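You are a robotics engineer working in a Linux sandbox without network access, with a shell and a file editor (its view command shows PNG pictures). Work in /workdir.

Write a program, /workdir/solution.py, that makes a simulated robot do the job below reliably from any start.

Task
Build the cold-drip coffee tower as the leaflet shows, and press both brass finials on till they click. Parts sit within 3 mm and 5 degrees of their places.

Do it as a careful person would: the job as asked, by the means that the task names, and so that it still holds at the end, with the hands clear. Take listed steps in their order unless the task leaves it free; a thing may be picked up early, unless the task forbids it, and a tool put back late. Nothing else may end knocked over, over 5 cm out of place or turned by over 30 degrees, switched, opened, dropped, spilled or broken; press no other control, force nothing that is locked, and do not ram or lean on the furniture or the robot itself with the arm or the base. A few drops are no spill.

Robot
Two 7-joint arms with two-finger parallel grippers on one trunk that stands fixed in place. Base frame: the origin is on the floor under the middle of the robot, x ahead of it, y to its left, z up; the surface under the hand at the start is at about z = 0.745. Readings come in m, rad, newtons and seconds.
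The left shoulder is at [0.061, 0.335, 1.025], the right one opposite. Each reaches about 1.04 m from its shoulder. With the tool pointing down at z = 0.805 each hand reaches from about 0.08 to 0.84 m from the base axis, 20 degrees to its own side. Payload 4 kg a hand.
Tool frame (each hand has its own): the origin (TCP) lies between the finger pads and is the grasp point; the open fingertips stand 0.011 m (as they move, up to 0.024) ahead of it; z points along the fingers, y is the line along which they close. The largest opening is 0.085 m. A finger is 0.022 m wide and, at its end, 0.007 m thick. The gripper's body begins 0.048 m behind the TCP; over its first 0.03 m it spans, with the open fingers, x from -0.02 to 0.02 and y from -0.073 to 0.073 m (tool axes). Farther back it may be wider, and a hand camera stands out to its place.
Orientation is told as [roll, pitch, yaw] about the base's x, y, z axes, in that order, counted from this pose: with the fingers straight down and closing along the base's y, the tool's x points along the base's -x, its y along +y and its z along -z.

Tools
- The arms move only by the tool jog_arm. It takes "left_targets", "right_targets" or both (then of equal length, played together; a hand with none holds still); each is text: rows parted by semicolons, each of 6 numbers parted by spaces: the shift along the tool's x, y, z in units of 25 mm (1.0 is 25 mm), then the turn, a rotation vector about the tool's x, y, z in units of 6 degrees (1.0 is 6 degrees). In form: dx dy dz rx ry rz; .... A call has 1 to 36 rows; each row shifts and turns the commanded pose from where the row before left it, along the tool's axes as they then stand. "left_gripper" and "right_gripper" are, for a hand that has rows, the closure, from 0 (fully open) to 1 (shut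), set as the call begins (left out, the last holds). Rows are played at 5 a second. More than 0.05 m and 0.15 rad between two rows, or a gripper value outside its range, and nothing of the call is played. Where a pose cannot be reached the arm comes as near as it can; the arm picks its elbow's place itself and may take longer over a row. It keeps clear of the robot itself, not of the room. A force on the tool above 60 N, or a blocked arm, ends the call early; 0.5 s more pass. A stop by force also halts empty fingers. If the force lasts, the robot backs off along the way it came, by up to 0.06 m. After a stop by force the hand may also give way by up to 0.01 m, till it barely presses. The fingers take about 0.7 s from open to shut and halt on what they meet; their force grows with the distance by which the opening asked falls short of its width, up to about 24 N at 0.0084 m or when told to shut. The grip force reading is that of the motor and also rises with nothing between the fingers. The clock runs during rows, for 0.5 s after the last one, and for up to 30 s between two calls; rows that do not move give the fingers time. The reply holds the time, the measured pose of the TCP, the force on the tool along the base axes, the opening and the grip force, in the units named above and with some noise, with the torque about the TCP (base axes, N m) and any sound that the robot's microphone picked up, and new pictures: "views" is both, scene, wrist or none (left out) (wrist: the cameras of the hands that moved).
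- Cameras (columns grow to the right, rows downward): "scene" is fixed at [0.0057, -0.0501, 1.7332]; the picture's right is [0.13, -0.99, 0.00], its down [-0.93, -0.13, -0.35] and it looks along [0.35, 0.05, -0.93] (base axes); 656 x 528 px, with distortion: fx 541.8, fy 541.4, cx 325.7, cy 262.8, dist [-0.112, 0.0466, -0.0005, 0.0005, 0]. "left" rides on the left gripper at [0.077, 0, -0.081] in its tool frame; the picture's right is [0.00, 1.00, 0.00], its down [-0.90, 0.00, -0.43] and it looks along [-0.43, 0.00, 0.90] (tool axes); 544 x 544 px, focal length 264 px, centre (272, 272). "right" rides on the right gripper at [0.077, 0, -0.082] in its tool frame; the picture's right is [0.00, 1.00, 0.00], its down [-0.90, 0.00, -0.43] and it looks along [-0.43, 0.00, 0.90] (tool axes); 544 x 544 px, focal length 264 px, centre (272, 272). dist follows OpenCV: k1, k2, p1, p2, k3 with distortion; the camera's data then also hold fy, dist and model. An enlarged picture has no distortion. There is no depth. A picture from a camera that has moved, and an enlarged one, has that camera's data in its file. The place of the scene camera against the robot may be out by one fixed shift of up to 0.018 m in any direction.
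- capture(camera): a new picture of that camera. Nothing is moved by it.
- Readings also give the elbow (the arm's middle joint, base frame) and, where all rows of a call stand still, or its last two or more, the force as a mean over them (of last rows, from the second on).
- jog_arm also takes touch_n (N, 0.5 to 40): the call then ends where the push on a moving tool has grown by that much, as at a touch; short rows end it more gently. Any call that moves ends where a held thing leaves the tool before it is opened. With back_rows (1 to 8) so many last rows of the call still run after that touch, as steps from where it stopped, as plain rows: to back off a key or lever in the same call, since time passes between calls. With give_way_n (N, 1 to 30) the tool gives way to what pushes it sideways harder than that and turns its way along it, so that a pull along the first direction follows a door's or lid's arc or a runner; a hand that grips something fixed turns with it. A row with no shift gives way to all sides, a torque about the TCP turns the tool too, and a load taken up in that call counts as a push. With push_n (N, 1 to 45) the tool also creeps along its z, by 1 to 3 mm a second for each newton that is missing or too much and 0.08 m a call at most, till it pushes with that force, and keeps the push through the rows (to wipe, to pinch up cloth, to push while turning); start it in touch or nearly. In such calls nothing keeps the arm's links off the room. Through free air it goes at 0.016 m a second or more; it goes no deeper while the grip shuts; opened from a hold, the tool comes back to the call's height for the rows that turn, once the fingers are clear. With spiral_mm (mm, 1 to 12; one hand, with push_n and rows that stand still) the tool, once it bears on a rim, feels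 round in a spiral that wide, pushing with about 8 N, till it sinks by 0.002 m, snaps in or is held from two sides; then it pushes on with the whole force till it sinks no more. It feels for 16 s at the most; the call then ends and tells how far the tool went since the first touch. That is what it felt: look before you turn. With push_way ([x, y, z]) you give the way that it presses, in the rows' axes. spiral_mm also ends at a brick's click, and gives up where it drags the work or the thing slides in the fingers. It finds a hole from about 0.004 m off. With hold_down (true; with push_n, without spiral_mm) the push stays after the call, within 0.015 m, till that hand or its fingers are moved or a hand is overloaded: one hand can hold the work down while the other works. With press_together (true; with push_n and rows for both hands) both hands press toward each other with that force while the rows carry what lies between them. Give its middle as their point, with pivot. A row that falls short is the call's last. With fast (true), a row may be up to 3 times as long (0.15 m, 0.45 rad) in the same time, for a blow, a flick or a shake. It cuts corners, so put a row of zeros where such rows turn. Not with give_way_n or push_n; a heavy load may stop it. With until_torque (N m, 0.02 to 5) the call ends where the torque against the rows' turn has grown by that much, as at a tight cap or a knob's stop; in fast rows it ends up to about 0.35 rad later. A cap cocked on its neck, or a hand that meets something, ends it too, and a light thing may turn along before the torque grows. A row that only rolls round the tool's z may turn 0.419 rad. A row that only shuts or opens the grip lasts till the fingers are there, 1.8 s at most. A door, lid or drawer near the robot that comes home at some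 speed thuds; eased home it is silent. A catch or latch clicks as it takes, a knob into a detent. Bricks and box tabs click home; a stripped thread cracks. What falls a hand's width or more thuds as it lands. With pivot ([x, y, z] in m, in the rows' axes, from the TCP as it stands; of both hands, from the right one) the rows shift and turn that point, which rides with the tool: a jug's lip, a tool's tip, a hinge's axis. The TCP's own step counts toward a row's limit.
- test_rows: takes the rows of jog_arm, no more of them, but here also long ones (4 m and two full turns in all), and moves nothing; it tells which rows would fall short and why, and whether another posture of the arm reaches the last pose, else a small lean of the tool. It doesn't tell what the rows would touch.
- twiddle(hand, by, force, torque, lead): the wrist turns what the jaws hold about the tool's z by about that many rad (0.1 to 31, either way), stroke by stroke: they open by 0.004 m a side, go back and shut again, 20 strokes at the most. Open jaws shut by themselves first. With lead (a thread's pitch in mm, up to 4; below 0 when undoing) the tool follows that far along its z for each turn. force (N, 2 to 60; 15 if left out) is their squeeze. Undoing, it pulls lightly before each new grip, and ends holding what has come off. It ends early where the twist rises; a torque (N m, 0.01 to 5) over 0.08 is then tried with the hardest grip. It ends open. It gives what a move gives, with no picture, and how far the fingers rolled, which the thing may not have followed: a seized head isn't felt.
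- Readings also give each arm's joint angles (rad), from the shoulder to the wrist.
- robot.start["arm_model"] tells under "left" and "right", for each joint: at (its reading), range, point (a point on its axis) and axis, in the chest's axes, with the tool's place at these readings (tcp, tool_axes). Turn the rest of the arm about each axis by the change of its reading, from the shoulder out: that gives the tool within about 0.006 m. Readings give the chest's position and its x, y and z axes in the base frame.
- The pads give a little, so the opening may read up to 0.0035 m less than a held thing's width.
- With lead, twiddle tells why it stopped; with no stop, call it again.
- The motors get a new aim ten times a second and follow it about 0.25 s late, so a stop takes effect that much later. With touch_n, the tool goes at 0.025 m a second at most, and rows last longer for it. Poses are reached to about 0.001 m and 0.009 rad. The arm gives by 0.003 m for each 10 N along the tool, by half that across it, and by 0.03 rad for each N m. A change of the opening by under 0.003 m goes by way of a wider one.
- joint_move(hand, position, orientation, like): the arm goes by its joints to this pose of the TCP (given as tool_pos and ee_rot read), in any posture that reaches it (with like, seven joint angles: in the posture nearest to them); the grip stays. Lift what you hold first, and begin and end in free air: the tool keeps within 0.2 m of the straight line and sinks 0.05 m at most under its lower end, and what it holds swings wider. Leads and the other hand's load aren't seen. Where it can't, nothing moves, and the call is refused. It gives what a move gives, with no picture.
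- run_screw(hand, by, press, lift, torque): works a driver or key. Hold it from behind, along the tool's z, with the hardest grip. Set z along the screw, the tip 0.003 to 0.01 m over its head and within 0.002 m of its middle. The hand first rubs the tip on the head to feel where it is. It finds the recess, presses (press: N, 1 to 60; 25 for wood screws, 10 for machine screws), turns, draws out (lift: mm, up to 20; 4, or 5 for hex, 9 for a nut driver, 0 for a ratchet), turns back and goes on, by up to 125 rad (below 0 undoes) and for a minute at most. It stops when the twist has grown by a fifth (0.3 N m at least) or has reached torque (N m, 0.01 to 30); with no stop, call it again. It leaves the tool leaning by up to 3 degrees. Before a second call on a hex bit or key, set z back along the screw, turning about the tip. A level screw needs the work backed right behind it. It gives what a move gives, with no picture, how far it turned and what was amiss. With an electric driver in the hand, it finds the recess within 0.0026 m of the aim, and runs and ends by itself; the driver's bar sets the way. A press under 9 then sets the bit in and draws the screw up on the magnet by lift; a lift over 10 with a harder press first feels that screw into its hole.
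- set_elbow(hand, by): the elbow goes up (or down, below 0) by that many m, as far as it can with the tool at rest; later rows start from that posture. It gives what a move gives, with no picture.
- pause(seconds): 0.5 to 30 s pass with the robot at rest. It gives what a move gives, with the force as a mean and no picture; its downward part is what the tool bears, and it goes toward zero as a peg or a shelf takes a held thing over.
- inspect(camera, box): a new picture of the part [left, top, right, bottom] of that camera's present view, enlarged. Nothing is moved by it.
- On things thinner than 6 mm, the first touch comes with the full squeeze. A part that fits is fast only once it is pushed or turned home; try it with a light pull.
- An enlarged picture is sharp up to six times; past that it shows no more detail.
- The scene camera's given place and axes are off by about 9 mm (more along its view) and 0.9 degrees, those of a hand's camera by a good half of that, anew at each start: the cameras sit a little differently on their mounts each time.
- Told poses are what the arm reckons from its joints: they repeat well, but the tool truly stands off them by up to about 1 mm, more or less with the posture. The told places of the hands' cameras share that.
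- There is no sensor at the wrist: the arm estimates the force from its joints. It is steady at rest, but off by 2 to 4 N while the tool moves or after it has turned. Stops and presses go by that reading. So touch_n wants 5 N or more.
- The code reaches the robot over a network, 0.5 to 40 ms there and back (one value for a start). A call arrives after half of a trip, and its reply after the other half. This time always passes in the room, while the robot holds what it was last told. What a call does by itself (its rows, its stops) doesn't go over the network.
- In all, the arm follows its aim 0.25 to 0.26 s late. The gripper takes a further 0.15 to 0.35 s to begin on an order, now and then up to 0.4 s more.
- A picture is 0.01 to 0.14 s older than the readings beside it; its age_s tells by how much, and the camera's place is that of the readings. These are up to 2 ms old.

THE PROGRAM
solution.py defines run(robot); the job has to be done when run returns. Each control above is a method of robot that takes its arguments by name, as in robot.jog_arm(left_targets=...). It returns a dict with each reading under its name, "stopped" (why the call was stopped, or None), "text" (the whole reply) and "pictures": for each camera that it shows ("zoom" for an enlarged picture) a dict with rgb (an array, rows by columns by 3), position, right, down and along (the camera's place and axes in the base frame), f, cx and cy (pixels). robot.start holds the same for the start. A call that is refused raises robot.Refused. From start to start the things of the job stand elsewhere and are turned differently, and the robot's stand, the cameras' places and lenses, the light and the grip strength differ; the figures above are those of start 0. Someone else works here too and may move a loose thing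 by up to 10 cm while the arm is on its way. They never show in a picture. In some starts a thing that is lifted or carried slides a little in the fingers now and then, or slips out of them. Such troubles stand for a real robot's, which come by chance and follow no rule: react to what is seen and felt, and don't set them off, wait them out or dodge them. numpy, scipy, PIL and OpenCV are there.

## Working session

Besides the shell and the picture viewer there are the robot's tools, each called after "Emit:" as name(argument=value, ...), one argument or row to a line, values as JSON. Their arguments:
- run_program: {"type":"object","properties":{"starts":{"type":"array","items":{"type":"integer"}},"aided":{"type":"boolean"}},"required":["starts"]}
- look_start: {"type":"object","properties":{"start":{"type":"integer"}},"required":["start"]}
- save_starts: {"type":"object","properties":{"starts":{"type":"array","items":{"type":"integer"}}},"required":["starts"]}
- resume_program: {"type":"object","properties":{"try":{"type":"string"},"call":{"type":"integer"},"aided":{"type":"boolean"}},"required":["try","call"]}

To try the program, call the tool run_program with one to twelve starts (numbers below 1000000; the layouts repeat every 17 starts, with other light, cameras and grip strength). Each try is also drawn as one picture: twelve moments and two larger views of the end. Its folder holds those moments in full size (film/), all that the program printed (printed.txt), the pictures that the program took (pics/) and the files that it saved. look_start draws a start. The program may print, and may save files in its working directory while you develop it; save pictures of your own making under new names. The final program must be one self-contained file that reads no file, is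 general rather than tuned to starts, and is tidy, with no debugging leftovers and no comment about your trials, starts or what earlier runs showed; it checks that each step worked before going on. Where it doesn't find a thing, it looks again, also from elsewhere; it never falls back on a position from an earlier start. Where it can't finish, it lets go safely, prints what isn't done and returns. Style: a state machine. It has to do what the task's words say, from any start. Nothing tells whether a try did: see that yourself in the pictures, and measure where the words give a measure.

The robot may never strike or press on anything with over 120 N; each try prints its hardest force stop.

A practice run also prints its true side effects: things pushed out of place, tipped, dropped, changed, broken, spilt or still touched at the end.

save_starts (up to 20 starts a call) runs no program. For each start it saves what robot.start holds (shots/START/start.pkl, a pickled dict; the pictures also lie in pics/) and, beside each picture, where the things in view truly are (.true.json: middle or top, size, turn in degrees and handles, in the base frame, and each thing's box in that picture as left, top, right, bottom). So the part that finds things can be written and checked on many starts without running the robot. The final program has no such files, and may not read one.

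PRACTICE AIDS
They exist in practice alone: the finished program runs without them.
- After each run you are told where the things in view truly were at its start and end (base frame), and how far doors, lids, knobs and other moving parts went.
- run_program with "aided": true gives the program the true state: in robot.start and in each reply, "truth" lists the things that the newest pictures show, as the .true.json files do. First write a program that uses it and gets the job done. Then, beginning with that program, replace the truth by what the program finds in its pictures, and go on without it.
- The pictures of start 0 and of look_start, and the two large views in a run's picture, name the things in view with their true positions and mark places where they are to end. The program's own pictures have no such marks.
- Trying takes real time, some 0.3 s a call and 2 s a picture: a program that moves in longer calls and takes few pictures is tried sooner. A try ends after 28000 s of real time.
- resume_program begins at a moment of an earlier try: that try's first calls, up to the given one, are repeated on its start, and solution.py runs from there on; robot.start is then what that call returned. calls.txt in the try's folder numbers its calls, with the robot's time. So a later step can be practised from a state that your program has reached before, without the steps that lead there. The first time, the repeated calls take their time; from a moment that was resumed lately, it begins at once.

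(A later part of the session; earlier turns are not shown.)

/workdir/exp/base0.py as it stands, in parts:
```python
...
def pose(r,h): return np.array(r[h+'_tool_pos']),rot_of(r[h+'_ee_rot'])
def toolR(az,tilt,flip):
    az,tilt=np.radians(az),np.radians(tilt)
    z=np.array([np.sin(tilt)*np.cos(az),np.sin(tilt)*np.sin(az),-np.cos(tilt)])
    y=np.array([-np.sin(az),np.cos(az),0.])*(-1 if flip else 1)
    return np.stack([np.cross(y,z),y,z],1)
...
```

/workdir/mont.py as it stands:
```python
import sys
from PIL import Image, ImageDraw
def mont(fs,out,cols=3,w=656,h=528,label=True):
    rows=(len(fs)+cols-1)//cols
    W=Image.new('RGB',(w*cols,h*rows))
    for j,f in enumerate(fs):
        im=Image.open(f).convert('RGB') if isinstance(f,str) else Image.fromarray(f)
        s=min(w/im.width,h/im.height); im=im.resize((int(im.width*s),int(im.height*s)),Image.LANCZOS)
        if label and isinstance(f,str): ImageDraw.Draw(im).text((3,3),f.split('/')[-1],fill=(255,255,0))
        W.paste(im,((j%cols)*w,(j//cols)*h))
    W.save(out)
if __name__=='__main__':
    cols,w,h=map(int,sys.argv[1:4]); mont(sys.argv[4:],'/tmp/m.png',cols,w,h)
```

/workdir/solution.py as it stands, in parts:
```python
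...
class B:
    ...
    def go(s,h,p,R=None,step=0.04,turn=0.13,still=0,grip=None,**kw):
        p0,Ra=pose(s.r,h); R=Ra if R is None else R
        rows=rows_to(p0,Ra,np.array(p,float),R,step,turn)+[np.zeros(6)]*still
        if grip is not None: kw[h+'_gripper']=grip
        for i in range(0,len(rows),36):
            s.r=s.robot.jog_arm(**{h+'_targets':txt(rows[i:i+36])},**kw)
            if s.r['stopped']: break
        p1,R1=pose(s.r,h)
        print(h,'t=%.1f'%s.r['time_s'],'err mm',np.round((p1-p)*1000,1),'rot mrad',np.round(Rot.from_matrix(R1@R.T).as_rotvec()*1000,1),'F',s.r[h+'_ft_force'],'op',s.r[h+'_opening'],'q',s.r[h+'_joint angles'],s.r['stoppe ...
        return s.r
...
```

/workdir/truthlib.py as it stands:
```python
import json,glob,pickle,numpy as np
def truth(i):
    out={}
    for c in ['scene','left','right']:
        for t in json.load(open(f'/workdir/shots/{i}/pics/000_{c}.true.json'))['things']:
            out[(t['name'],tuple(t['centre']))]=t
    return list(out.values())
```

View /tmp/m.png

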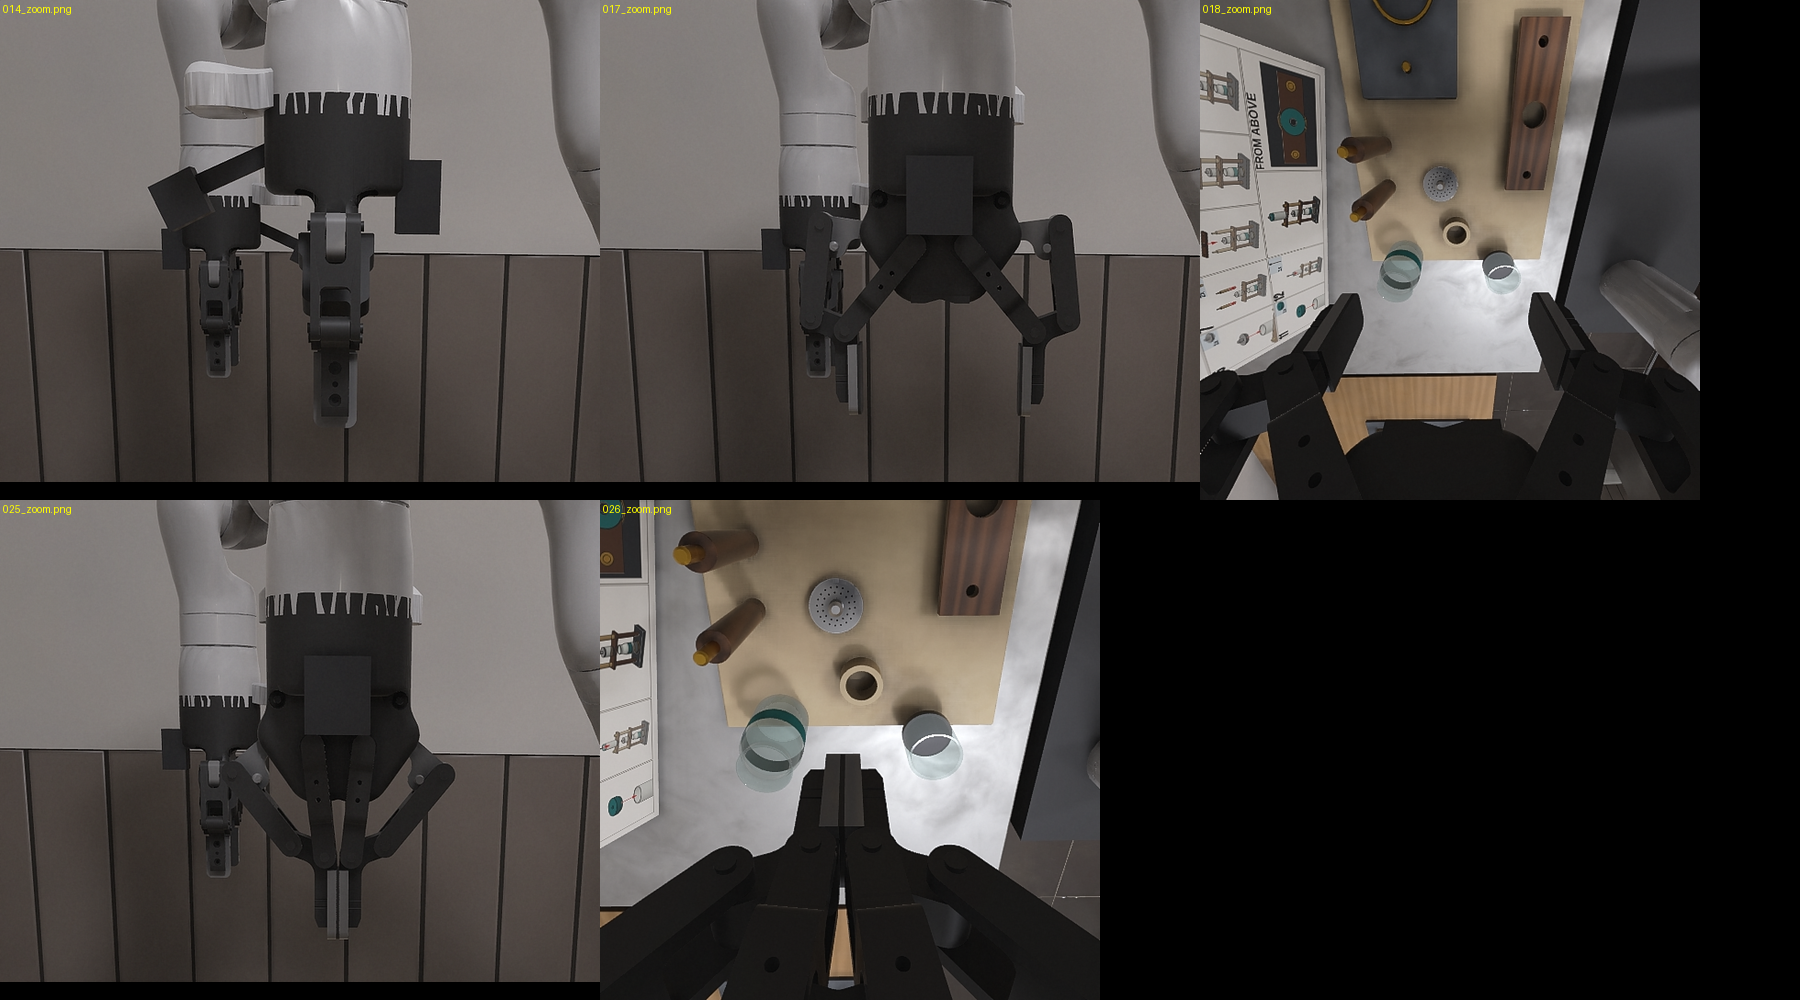

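```bash
cd /workdir && cat > exp/iktest.py <<'E'
exec(open('/workdir/exp/base0.py').read())
st=pickle.load(open('/workdir/shots/7/start.pkl','rb'))
m=st['arm_model']['left']; C=np.array(st['chest position']); A=np.array(st['chest axes']).T
def fk(q):
    R=np.eye(3);t=np.zeros(3);ax=[];pt=[]
    for i in range(7):
        a=np.array(m['axis'][i]);a/=np.linalg.norm(a);p=np.array(m['point'][i])
        ax.append(R@a);pt.append(R@p+t)
        Ri=Rot.from_rotvec(a*(q[i]-m['at'][i])).as_matrix()
        t=R@(p-Ri@p)+t;R=R@Ri
    tcp=R@m['tcp']+t
    J=np.vstack([np.cross(ax,tcp-np.array(pt)).T,np.array(ax).T])
    return tcp+C,R@np.array(m['tool_axes']).T,J,np.array(pt)+C
def track(q,p1,R1,n=30):
    p0,Ra,_,_=fk(q); w=Rot.from_matrix(R1@Ra.T).as_rotvec()
    for k in range(1,n+1):
        p=p0+(p1-p0)*k/n;R=Rot.from_rotvec(w*k/n).as_matrix()@Ra
        for it in range(4):
            a,b,J,_=fk(q); e=np.r_[p-a,Rot.from_matrix(R@b.T).as_rotvec()]
            q=q+J.T@np.linalg.solve(J@J.T+1e-5*np.eye(6),e)
    return q
Q=[[0.131, 0.22, -0.438, 1.62, 0.093, 1.321, -0.585],[0.023, -0.138, -0.827, 2.244, 0.881, 0.63, -1.508],[1.436, -0.436, 0.904, 2.351, 0.339, 0.318, 0.059],[2.019, -1.26, 1.243, 2.063, 0.48, 0.84, 0.773],[2.721, -0.332, 1.991, 1.656, 0.309, 1.356, -0.778],[2.623, -0.606, 1.541, 1.662, 0.607, 1.513, 0.449]]
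T=[(0,45),(-45,45),(-90,60),(0,0),(-90,0)]
for i,t in enumerate(T):
    q=track(np.array(Q[i]),np.array([.4,.15,1.05]),toolR(*t,True))
    print(np.round(q,2),np.round(Q[i+1],2),'elbow',np.round(fk(q)[3][3],3),np.round(fk(Q[i+1])[3][3],3),np.round(fk(Q[i+1])[0],4))
for i in range(17):
    s=pickle.load(open(f'/workdir/shots/{i}/start.pkl','rb'))
    c=s['pictures']['left']; p,R=pose(s,'left')
    print(i,s['left_joint angles'],s['right_joint angles'],s['left_tool_pos'],s['right_tool_pos'],np.round(R.T@(c['position']-p),4),c['f'],s['pictures']['right']['f'],s['chest position'])
print(np.round(fk(np.zeros(7))[3],4),fk(np.zeros(7))[0])
E
python3 exp/iktest.py; python3 -c "
from truthlib import *
for i in range(17):
    T=truth(i); f=[t for t in T if 'foot' in t['name']][0]
    for t in T:
        if 'leaflet' in t['name']: print(i,np.round(np.array(t['centre'])-f['centre'],3),t['size'],t['yaw'],t['tilt'],t['foot_top_z'])
"
```

```text
[ 0.18 -0.12 -0.7   2.25  0.92  0.66 -1.55] [ 0.02 -0.14 -0.83  2.24  0.88  0.63 -1.51] elbow [0.008 0.347 1.442] [-0.002  0.339  1.441] [0.3995 0.1492 1.0502]
[ 1.38 -0.41  0.89  2.35  0.18  0.31  0.22] [ 1.44 -0.44  0.9   2.35  0.34  0.32  0.06] elbow [0.038 0.492 1.413] [0.045 0.503 1.408] [0.4002 0.1512 1.0493]
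[ 2.02 -1.26  1.24  2.07  0.49  0.84  0.76] [ 2.02 -1.26  1.24  2.06  0.48  0.84  0.77] elbow [0.242 0.686 1.158] [0.242 0.685 1.159] [0.401  0.1507 1.0499]
[ 2.74 -0.32  2.02  1.66  0.29  1.35 -0.76] [ 2.72 -0.33  1.99  1.66  0.31  1.36 -0.78] elbow [0.182 0.366 1.426] [0.186 0.371 1.424] [0.401  0.1506 1.0499]
[ 2.63 -0.61  1.54  1.66  0.61  1.52  0.44] [ 2.62 -0.61  1.54  1.66  0.61  1.51  0.45] elbow [0.272 0.437 1.373] [0.27  0.436 1.374] [0.3989 0.1502 1.0501]
0 [0.15, 0.304, -0.428, 1.468, 0.127, 1.396, 2.557] [-0.496, 0.529, -1.152, 1.431, 0.482, 1.487, 2.499] [0.438, 0.1415, 1.0641] [0.4859, -0.2437, 1.0582] [ 0.0766 -0.0003 -0.081 ] 264.1 264.1 [0.0002, 0.0, 1.0248]
1 [0.115, 0.328, -0.531, 1.365, 0.164, 1.491, 2.506] [-0.401, 0.506, -0.997, 1.466, 0.426, 1.398, 2.532] [0.4412, 0.1299, 1.0906] [0.491, -0.2328, 1.0344] [ 0.0768 -0.0003 -0.0812] 264.1 264.1 [-0.0001, 0.0001, 1.0248]
2 [-0.14, 0.482, -0.693, 1.393, 0.307, 1.372, 2.583] [-0.525, 0.504, -1.162, 1.407, 0.461, 1.524, 2.531] [0.508, 0.1947, 1.0304] [0.4816, -0.2517, 1.075] [ 0.0774 -0.0001 -0.0813] 264.1 264.1 [-0.0001, -0.0002, 1.0249]
3 [0.148, 0.346, -0.525, 1.304, 0.171, 1.536, 2.487] [-0.742, 0.654, -1.478, 1.58, 0.653, 1.506, 2.379] [0.4442, 0.1191, 1.1026] [0.4617, -0.2868, 1.0369] [ 0.0764  0.0004 -0.0809] 264.1 264.1 [0.0, -0.0001, 1.0248]
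4 [0.133, 0.3, -0.469, 1.351, 0.134, 1.52, 2.548] [-0.124, 0.55, -0.761, 1.393, 0.379, 1.347, 2.496] [0.4384, 0.1392, 1.1032] [0.5151, -0.1735, 1.009] [ 0.0765  0.0003 -0.0812] 264.1 264.1 [0.0001, -0.0, 1.0248]
5 [0.058, 0.585, -0.632, 1.264, 0.337, 1.398, 2.473] [2.114, -0.707, 1.375, 1.689, 0.691, 1.606, 2.374] [0.5285, 0.127, 1.0163] [0.4303, -0.332, 1.0548] [ 0.0773 -0.0001 -0.081 ] 264.1 264.1 [0.0001, 0.0001, 1.0247]
6 [0.192, 0.414, -0.524, 1.435, 0.208, 1.347, 2.417] [0.806, 0.424, 1.361, 1.581, -0.415, 1.473, -2.564] [0.4498, 0.0965, 1.0332] [0.4574, -0.3739, 1.0642] [ 0.0768  0.0001 -0.0811] 264.1 264.1 [0.0, 0.0, 1.0248]
7 [0.26, 0.428, -0.466, 1.401, 0.192, 1.358, 2.414] [0.635, 0.637, 1.307, 1.525, -0.618, 1.454, -2.445] [0.4528, 0.0825, 1.0342] [0.5146, -0.3817, 1.0095] [ 0.0773  0.0005 -0.0811] 264.1 264.1 [0.0001, 0.0002, 1.0248]
8 [0.674, 0.302, -0.091, 1.545, 0.028, 1.297, 2.374] [0.545, 0.499, 1.068, 1.391, -0.435, 1.499, -2.639] [0.3736, 0.0416, 1.0321] [0.5194, -0.3754, 1.0574] [ 0.0773  0.0001 -0.0808] 264.1 264.1 [-0.0002, 0.0, 1.0248]
9 [0.257, 0.614, -0.463, 1.073, 0.26, 1.508, 2.482] [-0.881, 0.55, -1.52, 1.506, 0.55, 1.599, 2.529] [0.5376, 0.077, 1.0421] [0.4418, -0.3169, 1.0896] [ 0.0766  0.0004 -0.0811] 264.1 264.1 [0.0001, 0.0001, 1.025]
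10 [-0.346, 0.408, -0.831, 1.4, 0.3, 1.463, 2.665] [0.131, 0.377, -0.553, 1.447, 0.199, 1.372, 2.452] [0.4859, 0.2431, 1.0713] [0.4454, -0.1148, 1.0468] [ 0.0764  0.0001 -0.0811] 264.1 264.1 [0.0002, -0.0001, 1.0248]
11 [0.318, 0.609, -0.386, 0.937, 0.218, 1.628, 2.513] [2.094, -0.707, 1.351, 1.682, 0.689, 1.625, 2.377] [0.5392, 0.0715, 1.0817] [0.4273, -0.3369, 1.0611] [ 0.0764 -0.0004 -0.081 ] 264.1 264.1 [0.0, 0.0001, 1.0246]
12 [-0.147, 0.304, -0.417, 1.499, 0.124, 1.365, 2.862] [-0.094, 0.325, -0.742, 1.468, 0.22, 1.433, 2.491] [0.4757, 0.2629, 1.0539] [0.4327, -0.155, 1.074] [ 0.0767 -0.0005 -0.0812] 264.1 264.1 [0.0, 0.0001, 1.0247]
13 [0.11, 0.578, -0.567, 1.23, 0.304, 1.415, 2.491] [0.504, 0.508, 1.145, 1.44, -0.461, 1.484, -2.51] [0.5308, 0.1194, 1.0231] [0.5053, -0.4166, 1.0508] [ 0.0775  0.0004 -0.081 ] 264.1 264.1 [0.0001, -0.0001, 1.0249]
14 [0.171, 0.326, -0.463, 1.347, 0.143, 1.499, 2.519] [-0.267, 0.265, -0.836, 1.511, 0.195, 1.45, 2.566] [0.4426, 0.1256, 1.0934] [0.419, -0.1895, 1.0867] [ 0.0768 -0.0006 -0.0812] 264.1 264.1 [0.0, -0.0001, 1.0247]
15 [0.126, 0.548, -0.496, 1.248, 0.253, 1.407, 2.541] [-0.672, 0.506, -1.314, 1.408, 0.489, 1.588, 2.545] [0.528, 0.1279, 1.0266] [0.4663, -0.2799, 1.0955] [ 0.0772  0.0006 -0.0812] 264.1 264.1 [-0.0, -0.0, 1.0248]
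16 [-0.19, 0.546, -0.845, 1.382, 0.407, 1.393, 2.487] [-0.595, 0.351, -1.29, 1.504, 0.337, 1.538, 2.452] [0.511, 0.1849, 1.0238] [0.4086, -0.2113, 1.1042] [ 0.077   0.0006 -0.0811] 264.1 264.1 [-0.0002, -0.0002, 1.0248]
[[0.0601 0.3302 0.8964]
 [0.0601 0.3356 1.0248]
 [0.0601 0.342  1.2352]
 [0.0601 0.3356 1.4456]
 [0.0601 0.3292 1.654 ]
 [0.0601 0.329  1.7599]
 [0.0601 0.3289 1.9274]] [0.06005764 0.32891406 2.06943672]
2 [0.261 0.203 0.103] [0.42, 0.193, 0.265] -104.0 0 [0.745, 1.01]
3 [0.265 0.157 0.103] [0.42, 0.193, 0.265] -93.0 0 [0.745, 1.01]
5 [0.228 0.281 0.103] [0.42, 0.193, 0.265] -84.0 0 [0.745, 1.01]
7 [0.249 0.254 0.103] [0.42, 0.193, 0.265] -102.0 0 [0.745, 1.01]
9 [0.237 0.258 0.103] [0.42, 0.193, 0.265] -99.0 0 [0.745, 1.01]
11 [0.233 0.262 0.103] [0.42, 0.193, 0.265] -85.0 0 [0.745, 1.01]
13 [0.254 0.165 0.103] [0.42, 0.193, 0.265] -83.0 0 [0.745, 1.01]
15 [0.247 0.239 0.103] [0.42, 0.193, 0.265] -92.0 0 [0.745, 1.01]
16 [0.244 0.217 0.103] [0.42, 0.193, 0.265] -95.0 0 [0.745, 1.01]
```

```bash
cd /workdir && cat > exp/ortho.py <<'E'
import pickle,numpy as np,cv2,sys
sys.path.insert(0,'/workdir')
from truthlib import *
from mont import mont
def ortho(c,z=0.745,res=0.004):
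    xs=np.arange(1.4,-0.3,-res);ys=np.arange(1.0,-1.1,-res)
    X,Y=np.meshgrid(xs,ys,indexing='ij');P=np.stack([X,Y,0*X+z],-1)-c['position']
    d=P@c['along'];u=P@c['right']/d;v=P@c['down']/d
    r2=u*u+v*v;k=1+c['dist'][0]*r2+c['dist'][1]*r2*r2
    im=cv2.remap(c['rgb'],(u*k*c['f']+c['cx']).astype('f4'),(v*k*c['f']+c['cy']).astype('f4'),1)
    im=np.clip(im*1.5,0,255).astype('u1')
    for x in np.arange(-0.2,1.41,0.2):
        i=int((1.4-x)/res);cv2.line(im,(0,i),(8,i),(255,255,0));cv2.putText(im,'%.1f'%x,(10,i+4),0,0.35,(255,255,0))
    for y in np.arange(-1,1.01,0.2):
        j=int((1.0-y)/res);cv2.line(im,(j,0),(j,8),(255,255,0));cv2.putText(im,'%.1f'%y,(j-10,20),0,0.35,(255,255,0))
    return im
mont([ortho(pickle.load(open(f'/workdir/shots/{i}/start.pkl','rb'))['pictures']['scene']) for i in [1,4,10,15,16,8]],'/tmp/m.png',3,525,425)
E
python3 exp/ortho.py
```

```text
(no output)
```

View /tmp/m.png

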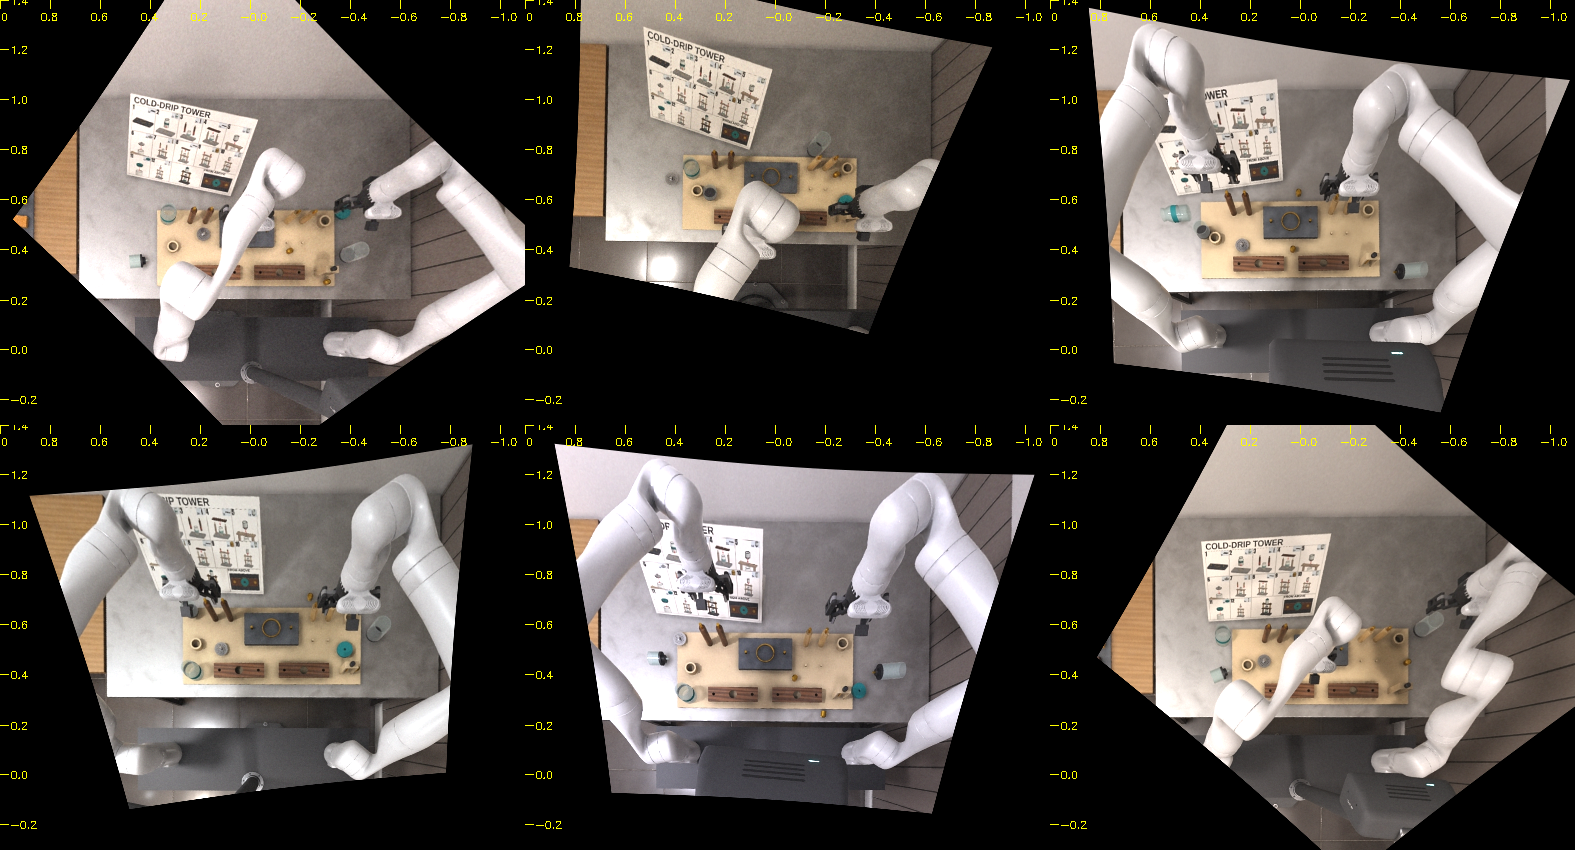

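```bash
mkdir -p /workdir/src && cd /workdir
cat > src/a_geometry.py <<'E'
"""Builds the cold-drip coffee tower of the leaflet with two arms and their hand cameras.

Poses are 4 x 4 matrices in the base frame; lengths are metres, angles radians.
"""
import itertools
from dataclasses import dataclass, field

import cv2
import numpy as np
from scipy import ndimage
from scipy.spatial.transform import Rotation


# ---------------------------------------------------------------- geometry

UP = np.array([0.0, 0.0, 1.0])
TOOL_DOWN = np.diag([-1.0, 1.0, -1.0])
DEG = np.pi / 180


class Setback(Exception):
    """A step did not work out; the state machine decides what comes next."""


def unit(v):
    v = np.asarray(v, float)
    return v / np.maximum(np.linalg.norm(v, axis=-1, keepdims=True), 1e-12)


def turn(vector):
    return cv2.Rodrigues(np.asarray(vector, float))[0]


def turn_of(axes):
    return Rotation.from_matrix(axes).as_rotvec()


def frame(origin=(0, 0, 0), axes=None):
    pose = np.eye(4)
    pose[:3, 3] = origin
    if axes is not None:
        pose[:3, :3] = axes
    return pose


def inverse(pose):
    return frame(-pose[:3, :3].T @ pose[:3, 3], pose[:3, :3].T)


def place(pose, points):
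    return np.asarray(points, float) @ pose[:3, :3].T + pose[:3, 3]


def shifted(pose, by):
    return frame(pose[:3, 3] + by, pose[:3, :3])


def axes_along(axis):
    """Axes whose z is the given direction and whose y is level."""
    z = unit(axis)
    y = np.cross(UP, z)
    y = unit(y) if np.linalg.norm(y) > 1e-6 else np.array([0.0, 1.0, 0.0])
    return np.column_stack([np.cross(y, z), y, z])


def tool_axes(heading, lean, camera_above=True):
    """Tool axes with a level closing line; the fingers lean from the vertical toward the heading."""
    z = np.array([np.sin(lean) * np.cos(heading), np.sin(lean) * np.sin(heading), -np.cos(lean)])
    y = np.array([-np.sin(heading), np.cos(heading), 0.0]) * (-1 if camera_above else 1)
    return np.column_stack([np.cross(y, z), y, z])


def angle_between(a, b):
    return float(np.arccos(np.clip(unit(a) @ unit(b), -1, 1)))


def gap(a, b):
    """Distance and angle between two poses."""
    return (float(np.linalg.norm(a[:3, 3] - b[:3, 3])),
            float(np.linalg.norm(turn_of(a[:3, :3].T @ b[:3, :3]))))


def between(a, b, shares):
    """Poses at these shares of the straight way from a to b."""
    shares = np.asarray(shares, float)[:, None]
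    poses = np.tile(np.eye(4), (len(shares), 1, 1))
    poses[:, :3, :3] = a[:3, :3] @ Rotation.from_rotvec(shares * turn_of(a[:3, :3].T @ b[:3, :3])).as_matrix()
    poses[:, :3, 3] = a[:3, 3] + shares * (b[:3, 3] - a[:3, 3])
    return poses


def subdivide(start, waypoints, step, swing):
    """The way through the waypoints in pieces no longer than step and swing."""
    pieces = []
    for goal in waypoints:
        distance, angle = gap(start, goal)
        count = max(1, int(np.ceil(max(distance / step, angle / swing))))
        pieces.append(between(start, goal, np.arange(1, count + 1) / count))
        start = goal
    return np.concatenate(pieces)


@dataclass
class Solid:
    """A box (three half sizes) or a cylinder along z (radius, half length) about its pose."""
    pose: np.ndarray
    half: tuple

    def moved(self, pose):
        return Solid(pose @ self.pose, self.half)

    def distance(self, points):
        local = np.abs((points - self.pose[:3, 3]) @ self.pose[:3, :3])
        if len(self.half) == 2:
            local = np.stack([np.hypot(local[..., 0], local[..., 1]), local[..., 2]], -1)
        local -= self.half
        return np.linalg.norm(np.maximum(local, 0), axis=-1) + np.minimum(local.max(-1), 0)


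def box(x, y, z):
    """The box that spans these three ranges."""
    spans = np.array([x, y, z], float)
    return Solid(frame(spans.mean(1)), tuple(np.abs(np.diff(spans)[:, 0]) / 2))


def drum(radius, low, high, x=0.0, y=0.0):
    return Solid(frame((x, y, (low + high) / 2)), (radius, (high - low) / 2))


def rod_between(a, b, radius):
    return Solid(frame((a + b) / 2, axes_along(b - a)), (radius, np.linalg.norm(b - a) / 2 + radius))


def clearance(solids, centres, radii, enough=0.05):
    """The least gap, up to enough, between the solids and each row of spheres in centres (rows, spheres, 3)."""
    middle = centres.mean(1)
    extent = (np.linalg.norm(centres - middle[:, None], axis=-1) + radii).max(1)
    least = np.full(len(centres), float(enough))
    for solid in solids:
        near = np.flatnonzero(solid.distance(middle) - extent < least)
        if len(near):
            least[near] = np.minimum(least[near], (solid.distance(centres[near]) - radii).min(1))
    return least


def carried(poses, spheres):
    """Centres of the spheres (rows of x, y, z, radius) as they ride on each of the poses."""
    return np.einsum('nij,pj->npi', poses[:, :3, :3], spheres[:, :3]) + poses[:, None, :3, 3]
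E
cat > src/c_arm.py <<'E'


# ---------------------------------------------------------------- arms

WIDEST = 0.085
HOME_JOINTS = np.array([0.10, 0.05, -0.10, 1.60, 0.0, 1.05, 0.0])
ROW_SHIFT, ROW_TURN, MOST_ROWS = 0.025, 6 * DEG, 36


def fingertip(opening):
    """How far the fingertips stand ahead of the TCP; the fingers swing on a parallelogram."""
    return np.sqrt(0.057 ** 2 - (opening / 2 - 0.005) ** 2) - 0.0325


def hand_spheres(opening, margin=0.0):
    """The hand's outline in the tool frame; all but the fingers' ends are grown by the margin."""
    half, tip = opening / 2, fingertip(opening)
    ends, body = [], []
    for side in (-1, 1):
        for x, y, back in itertools.product((-0.011, 0, 0.011), (0, 0.012), np.linspace(0, 0.036, 6)):
            ends.append((x, side * (half + y), tip - back, 0.0))
        knuckle = np.array([side * (half + 0.018), tip - 0.05])
        crank = np.array([side * (0.055 + 0.11 * opening), -0.075 - 0.24 * opening])
        for share in np.linspace(0, 1, 4):
            body.append((0, *(knuckle + share * (crank - knuckle)), 0.014))
            y, z = (1 - share) * np.array([side * (half + 0.009), tip - 0.046]) + share * np.array([side * 0.013, -0.088])
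            body += [(x, y, z, 0.008) for x in (-0.012, 0.012)]
        body += [(0, side * 0.022, z, 0.023) for z in (-0.072, -0.094)]
        body.append((0.06, side * 0.028, -0.165, 0.025))
    body += [(0, 0, -0.07, 0.022), (0.082, 0, -0.107, 0.025), (0.055, 0, -0.125, 0.013), (0.06, 0, -0.165, 0.025),
             (-0.044, 0, -0.098, 0.022), (-0.044, 0, -0.118, 0.022)]
    body += [(0.028 * np.cos(a), 0.028 * np.sin(a), -0.117, 0.013) for a in np.arange(8) * np.pi / 4]
    body += [(0, 0, z, 0.043) for z in np.linspace(-0.14, -0.27, 6)]
    return np.vstack([ends, np.array(body) + [0, 0, 0, margin]])


class Chain:
    """The kinematics of one arm, for many postures at once."""
    LINK_RADII = np.array([0.06, 0.06, 0.06, 0.078, 0.055, 0.052, 0.052, 0.068])

    def __init__(self, model, chest):
        self.rest = np.array(model['at'])
        self.low, self.high = np.array(model['range']).T
        self.points = place(chest, model['point'])
        self.axes = unit(model['axis']) @ chest[:3, :3].T
        self.tool = chest @ frame(model['tcp'], turn(turn_of(np.array(model['tool_axes']).T)))
        self.cross = np.array([np.cross(np.eye(3), axis) for axis in self.axes])

    def forward(self, joints):
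        """Tool poses, and a point on and the direction of each joint's axis."""
        count = len(joints)
        moved = np.tile(np.eye(4), (count, 1, 1))
        points, axes = np.empty((count, 7, 3)), np.empty((count, 7, 3))
        for i, angle in enumerate((joints - self.rest).T[:, :, None, None]):
            points[:, i] = moved[:, :3, :3] @ self.points[i] + moved[:, :3, 3]
            axes[:, i] = moved[:, :3, :3] @ self.axes[i]
            spin = np.eye(3) + np.sin(angle) * self.cross[i] + (1 - np.cos(angle)) * (self.cross[i] @ self.cross[i])
            moved[:, :3, :3] = moved[:, :3, :3] @ spin
            moved[:, :3, 3] = points[:, i] - moved[:, :3, :3] @ self.points[i]
        return moved @ self.tool, points, axes

    def follow(self, joints, ways):
        """Postures along the ways (steps, rows, 4, 4) with the least joint motion, as the arm picks them.

        Also gives each posture's reserve: how far it stays from the joints' ends and from full stretch.
        """
        postures, reserves = [], []
        for goal in ways:
            for _ in range(3):
                tool, points, axes = self.forward(joints)
                error = np.hstack([goal[:, :3, 3] - tool[:, :3, 3],
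                                   np.cross(tool[:, :3, :3], goal[:, :3, :3], axis=1).sum(2) / 2])
                rates = np.concatenate([np.cross(axes, tool[:, None, :3, 3] - points), axes], 2)
                step = rates @ np.linalg.solve(rates.transpose(0, 2, 1) @ rates + 1e-5 * np.eye(6), error[..., None])
                joints = joints + np.clip(step[..., 0], -0.3, 0.3)
            reserve = np.minimum(np.minimum(joints - self.low, self.high - joints).min(1), joints[:, 3] - 0.25)
            postures.append(joints)
            reserves.append(np.where(np.linalg.norm(error, axis=1) < 0.004, reserve, -1.0))
        return np.array(postures), np.array(reserves)

    def links(self, joints):
        """Centres of the spheres that cover upper arm, elbow, forearm and wrist."""
        points = self.forward(joints)[1]
        shoulder, elbow, wrist = points[:, 1], points[:, 3], points[:, 5]
        return np.stack([shoulder + s * (elbow - shoulder) for s in (0.4, 0.6, 0.8, 1)] +
                        [elbow + s * (wrist - elbow) for s in (0.25, 0.5, 0.75, 1)], 1)


class Arm:
    """One arm with its gripper: keeps the commanded pose and turns ways into rows."""

    def __init__(self, robot, name):
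        self.robot, self.name = robot, name
        start = robot.start
        self.chain = Chain(start['arm_model'][name], frame(start['chest position'], np.array(start['chest axes']).T))
        self.home = self.chain.forward(HOME_JOINTS[None])[0][0]
        self.shoulder = self.chain.points[1]
        self.read(start)
        self.aim = self.pose

    def read(self, reply):
        def reading(key):
            return np.array(reply[f'{self.name}_{key}'], float)
        self.pose = frame(reading('tool_pos'), Rotation.from_euler('xyz', reading('ee_rot')).as_matrix() @ TOOL_DOWN)
        self.joints, self.force, self.opening = reading('joint angles'), reading('ft_force'), float(reading('opening'))
        self.stopped, self.text = reply['stopped'], reply['text']

    def rows(self, poses):
        rows, last = [], self.aim
        for pose in poses:
            step = inverse(last) @ pose
            rows.append(' '.join(f'{v:.5f}' for v in (*step[:3, 3] / ROW_SHIFT, *turn_of(step[:3, :3]) / ROW_TURN)))
            last = pose
        return {f'{self.name}_targets': '; '.join(rows)}

    def play(self, poses, **options):
        """Plays the poses as rows; False if the robot ended a call early."""
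        for first in range(0, len(poses), MOST_ROWS):
            part = poses[first:first + MOST_ROWS]
            self.read(self.robot.jog_arm(**self.rows(part), **options))
            distance, angle = gap(part[-1], self.pose)
            self.aim = self.pose if self.stopped or distance > 0.0015 or angle > 0.012 else part[-1]
            if self.stopped:
                return False
        return True

    def move(self, waypoints, step=0.035, swing=0.12, rest=2, **options):
        poses = list(subdivide(self.aim, waypoints, step, swing))
        return self.play(poses + poses[-1:] * rest, **options)

    def grip(self, opening, rest=4):
        closure = float(np.clip(1 - opening / WIDEST, 0, 1))
        return self.play([self.aim] * rest, **{f'{self.name}_gripper': closure})

    def reaches(self, waypoints):
        """Whether the robot itself finds the way playable."""
        try:
            reply = self.robot.test_rows(**self.rows(subdivide(self.aim, waypoints, 1.0, 1.0)))
        except self.robot.Refused:
            return False
        return 'fall short' not in reply['text']

    def unwind(self):
        """Goes by the joints to the home pose in the home posture."""
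        orientation = Rotation.from_matrix(self.home[:3, :3] @ TOOL_DOWN).as_euler('xyz')
        self.read(self.robot.joint_move(hand=self.name, position=self.home[:3, 3].tolist(),
                                        orientation=orientation.tolist(), like=HOME_JOINTS.tolist()))
        self.aim = self.home if gap(self.home, self.pose)[0] < 0.0015 else self.pose

    def solids(self):
        """This arm as an obstacle for the other one."""
        points = self.chain.forward(self.joints[None])[1][0]
        camera, tip = place(self.pose, [(0.05, 0, -0.13), (0, 0, -0.05)])
        return [rod_between(points[1], points[3], 0.075), rod_between(points[3], points[5], 0.07),
                rod_between(points[5], tip, 0.075), rod_between(camera, tip, 0.06)]
E
cat src/a_geometry.py src/c_arm.py - > /tmp/t.py <<'E'
import pickle
class R: pass
for i in [0,7]:
  r=R(); r.start=pickle.load(open(f'/workdir/shots/{i}/start.pkl','rb'))
  for h in ['left','right']:
    a=Arm(r,h); print(np.round(a.home,3), np.round(a.chain.forward(HOME_JOINTS[None])[1][0][[3,5]],3), gap(a.chain.forward(a.joints[None])[0][0],a.pose))
print([round(fingertip(w),4) for w in (.085,.06,.024,0)])
E
python3 /tmp/t.py | head -24
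```

```text
[[ 0.886 -0.198  0.418  0.516]
 [-0.177 -0.98  -0.089  0.237]
 [ 0.428  0.005 -0.904  1.141]
 [ 0.     0.     0.     1.   ]] [[0.081 0.333 1.445]
 [0.387 0.265 1.42 ]] (0.0004936951673165546, 0.0014072860646572876)
[[ 0.886  0.199  0.418  0.516]
 [ 0.178 -0.98   0.09  -0.237]
 [ 0.428 -0.005 -0.904  1.141]
 [ 0.     0.     0.     1.   ]] [[ 0.081 -0.333  1.445]
 [ 0.387 -0.264  1.42 ]] (0.0005020403754945501, 0.0007955327854773626)
[[ 0.887 -0.198  0.418  0.516]
 [-0.177 -0.98  -0.089  0.237]
 [ 0.427  0.005 -0.904  1.141]
 [ 0.     0.     0.     1.   ]] [[0.081 0.334 1.445]
 [0.387 0.265 1.42 ]] (0.0006532091679174893, 0.0030999328062726547)
[[ 0.886  0.199  0.418  0.516]
 [ 0.178 -0.98   0.089 -0.236]
 [ 0.428 -0.005 -0.904  1.141]
 [ 0.     0.     0.     1.   ]] [[ 0.081 -0.333  1.445]
 [ 0.387 -0.264  1.42 ]] (0.000703408425503622, 0.0028762195933250143)
[np.float64(0.0104), np.float64(0.0187), np.float64(0.0241), np.float64(0.0243)]
```

```bash
cd /workdir && sed -i 's/^HOME_JOINTS = .*/HOME_JOINTS = np.array([0.0, -0.15, 0.0, 1.75, 0.0, 1.10, 0.0])/' src/c_arm.py && cat src/a_geometry.py src/c_arm.py - > solution.py <<'E'
import pickle
def run(robot):
    T={}
    for t in robot.start['truth']: T.setdefault(t['name'],[]).append(t)
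    foot=np.array(T['slate foot'][0]['centre']); B=foot-[0.06,0,0]
    arms={h:Arm(robot,h) for h in ('left','right')}
    meta=[]
    def snap(a,label,box):
        r=robot.inspect(camera=a.name,box=[int(v) for v in box]); p=dict(r['pictures']['zoom'])
        p['rgb']=cv2.imencode('.png',p['rgb'])[1]
        meta.append(dict(label=label,hand=a.name,pic=p,tool=a.pose,joints=a.joints,opening=a.opening))
    def viewpose(target,heading,lean,dist,above=True):
        R=tool_axes(heading*DEG,lean*DEG,above)
        return frame(np.array(target)-R@(np.array([0.077,0,-0.081])+dist*np.array([-0.17,0,0.985])),R)
    def go(a,p):
        if not a.reaches([p]): print('unreachable',a.name,np.round(p[:3,3],3)); return False
        a.move([p]); return True
    for a in arms.values():
        a.move([shifted(a.aim,[0,0,max(0,1.10-a.aim[2,3])])]); a.unwind(); print(a.name,a.joints,a.stopped)
        a.play([a.aim]*2)
    for a in arms.values():
        s=1 if a.name=='left' else -1
        snap(a,'home',[0,0,544,544])
        far=max(0,B[0]-0.45)*100
        for dx,dy,heading,lean in [(0.02,0.42,0,5),(0.05,0.36,0,35),(0.02,0.22,0,10),(0.05,0.10,-25,30)]:
            if go(a,viewpose([B[0]+dx,B[1]+s*dy,0.76],s*heading,lean+far,0.46+0.002*max(lean-10,0))):
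                snap(a,'survey_full',[0,0,544,544]); snap(a,'survey',[92,10,452,370])
        for heading,lean,dist in [(-30,40,0.30),(-100,35,0.28),(-40,5,0.28),(30,10,0.28),(-40,55,0.33)]:
            if go(a,viewpose(foot,s*heading,lean+far*(lean<20),dist)):
                snap(a,'calib',[142,60,402,320])
        go(a,shifted(a.aim,[0,0,0.12])); go(a,a.home); a.unwind()
    pickle.dump(dict(meta=meta,truth=robot.start['truth']),open('data.pkl','wb'))
E
```

```text
(no output)
```

Emit:
run_program(
  starts=[0,16],
  aided=true,
)

```text
start 0: the program ran to its end; ended at 79 s after 72 calls; force stops 0; side effects: none; picture: runs/005_start0/film.png
truly, at the start (base frame, m): carafe middle [0.507, 0.274, 0.807], turned 99.0 degrees; long dark pillar middle [0.49, 0.195, 0.832], turned -90.0 degrees; short pale pillar middle [0.49, -0.185, 0.82], turned -90.0 degrees; tower shelf middle [0.285, 0.1, 0.774], turned -90.0 degrees; long dark pillar middle [0.49, 0.135, 0.832], turned -90.0 degrees; short pale pillar middle [0.49, -0.245, 0.82], turned -90.0 degrees; tower shelf middle [0.285, -0.15, 0.774], turned -90.0 degrees; short brew cylinder middle [0.365, 0.334, 0.782], turned -126.0 degrees; drip spreader middle [0.371, 0.22, 0.77], turned -117.0 degrees; tall water tank middle [0.559, -0.095, 0.804], turned -85.0 degrees; tank lid middle [0.436, -0.343, 0.766], turned -31.0 degrees; drip valve rod middle [0.285, -0.315, 0.816], turned -90.0 degrees; brass finial middle [0.551, -0.257, 0.757], turned -1.0 degrees; brass finial middle [0.567, -0.297, 0.757], turned 166.0 degrees; slate foot middle [0.445, -0.025, 0.775], turned -90.0 degrees; beige parts board middle [0.385, -0.025, 0.8], turned -90.0 degrees
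truly, at the end (base frame, m): carafe middle [0.507, 0.274, 0.807], turned 99.0 degrees; long dark pillar middle [0.49, 0.195, 0.832], turned -90.0 degrees; short pale pillar middle [0.49, -0.185, 0.82], turned -90.0 degrees; tower shelf middle [0.285, 0.1, 0.774], turned -90.0 degrees; long dark pillar middle [0.49, 0.135, 0.832], turned -90.0 degrees; short pale pillar middle [0.49, -0.245, 0.82], turned -90.0 degrees; tower shelf middle [0.285, -0.15, 0.774], turned -90.0 degrees; short brew cylinder middle [0.365, 0.334, 0.782], turned -126.0 degrees; drip spreader middle [0.371, 0.22, 0.77], turned -117.0 degrees; tall water tank middle [0.559, -0.095, 0.804], turned -85.0 degrees; tank lid middle [0.436, -0.343, 0.766], turned -31.0 degrees; drip valve rod middle [0.285, -0.315, 0.816], turned -90.0 degrees; brass finial middle [0.551, -0.257, 0.757], turned -1.0 degrees; brass finial middle [0.567, -0.297, 0.757], turned 166.0 degrees; drip tower leaflet middle [0.715, 0.208, 0.878], turned -79.0 degrees
left [-0.005 -0.148  0.     1.747 -0.005  1.101  0.005] None
right [-0.065 -0.145 -0.052  1.744 -0.014  1.107  0.014] None
unreachable left [0.469 0.109 0.918]
unreachable left [0.283 0.111 0.898]
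unreachable right [ 0.308 -0.104  0.923]
unreachable right [ 0.283 -0.161  0.898]

start 16: the program ran to its end; ended at 87 s after 72 calls; force stops 0; side effects: none; picture: runs/005_start16/film.png
truly, at the start (base frame, m): carafe middle [0.28, 0.324, 0.807], turned -154.0 degrees; long dark pillar middle [0.49, 0.245, 0.832], turned -90.0 degrees; short pale pillar middle [0.49, -0.135, 0.82], turned -90.0 degrees; tower shelf middle [0.285, 0.15, 0.774], turned -90.0 degrees; long dark pillar middle [0.49, 0.185, 0.832], turned -90.0 degrees; short pale pillar middle [0.49, -0.195, 0.82], turned -90.0 degrees; tower shelf middle [0.285, -0.1, 0.774], turned -90.0 degrees; short brew cylinder middle [0.423, 0.44, 0.77], turned -1.0 degrees; drip spreader middle [0.503, 0.363, 0.77], turned 102.0 degrees; tall water tank middle [0.38, -0.453, 0.775], turned 5.0 degrees; tank lid middle [0.306, -0.344, 0.761], turned -56.0 degrees; drip valve rod middle [0.285, -0.265, 0.816], turned -90.0 degrees; brass finial middle [0.213, -0.208, 0.756], turned -95.0 degrees; brass finial middle [0.353, -0.091, 0.769], turned 174.0 degrees; drip tower leaflet middle [0.689, 0.242, 0.878], turned -95.0 degrees; slate foot middle [0.445, 0.025, 0.775], turned -90.0 degrees
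truly, at the end (base frame, m): carafe middle [0.28, 0.324, 0.807], turned -154.0 degrees; long dark pillar middle [0.49, 0.245, 0.832], turned -90.0 degrees; short pale pillar middle [0.49, -0.135, 0.82], turned -90.0 degrees; tower shelf middle [0.285, 0.15, 0.774], turned -90.0 degrees; long dark pillar middle [0.49, 0.185, 0.832], turned -90.0 degrees; short pale pillar middle [0.49, -0.195, 0.82], turned -90.0 degrees; tower shelf middle [0.285, -0.1, 0.774], turned -90.0 degrees; short brew cylinder middle [0.423, 0.44, 0.77], turned -1.0 degrees; drip spreader middle [0.503, 0.363, 0.77], turned 102.0 degrees; tall water tank middle [0.38, -0.453, 0.775], turned 5.0 degrees; tank lid middle [0.306, -0.344, 0.761], turned -56.0 degrees; drip valve rod middle [0.285, -0.265, 0.816], turned -90.0 degrees; brass finial middle [0.213, -0.208, 0.756], turned -95.0 degrees; brass finial middle [0.353, -0.091, 0.769], turned 174.0 degrees; drip tower leaflet middle [0.689, 0.242, 0.878], turned -95.0 degrees
left [-0.023 -0.148 -0.016  1.747 -0.009  1.103  0.012] None
right [-0.035 -0.148 -0.028  1.749 -0.009  1.101  0.009] None
unreachable left [0.308 0.104 0.923]
unreachable left [0.283 0.161 0.898]
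unreachable right [0.391 0.056 0.962]
unreachable right [ 0.283 -0.111  0.898]
```

```bash
cd /workdir && cat > exp/data.py <<'E'
import pickle,cv2,numpy as np,sys
sys.path.insert(0,'/workdir')
from mont import mont
def load(p):
    d=pickle.load(open(p,'rb'))
    for m in d['meta']: m['pic']['rgb']=cv2.imdecode(m['pic']['rgb'],1)
    return d
E
python3 -c "
exec(open('exp/data.py').read())
d=load('runs/005_start16/data.pkl')
print([(m['label'],m['hand']) for m in d['meta']])
mont([m['pic']['rgb'] for m in d['meta'] if m['label']=='survey']+[m['pic']['rgb'] for m in d['meta'] if m['label']=='calib'][1:5],'/tmp/m.png',4,440,440)
"
```

```text
[('home', 'left'), ('survey_full', 'left'), ('survey', 'left'), ('survey_full', 'left'), ('survey', 'left'), ('survey_full', 'left'), ('survey', 'left'), ('survey_full', 'left'), ('survey', 'left'), ('calib', 'left'), ('calib', 'left'), ('calib', 'left'), ('home', 'right'), ('survey_full', 'right'), ('survey', 'right'), ('survey_full', 'right'), ('survey', 'right'), ('survey_full', 'right'), ('survey', 'right'), ('survey_full', 'right'), ('survey', 'right'), ('calib', 'right'), ('calib', 'right'), ('calib', 'right')]
```

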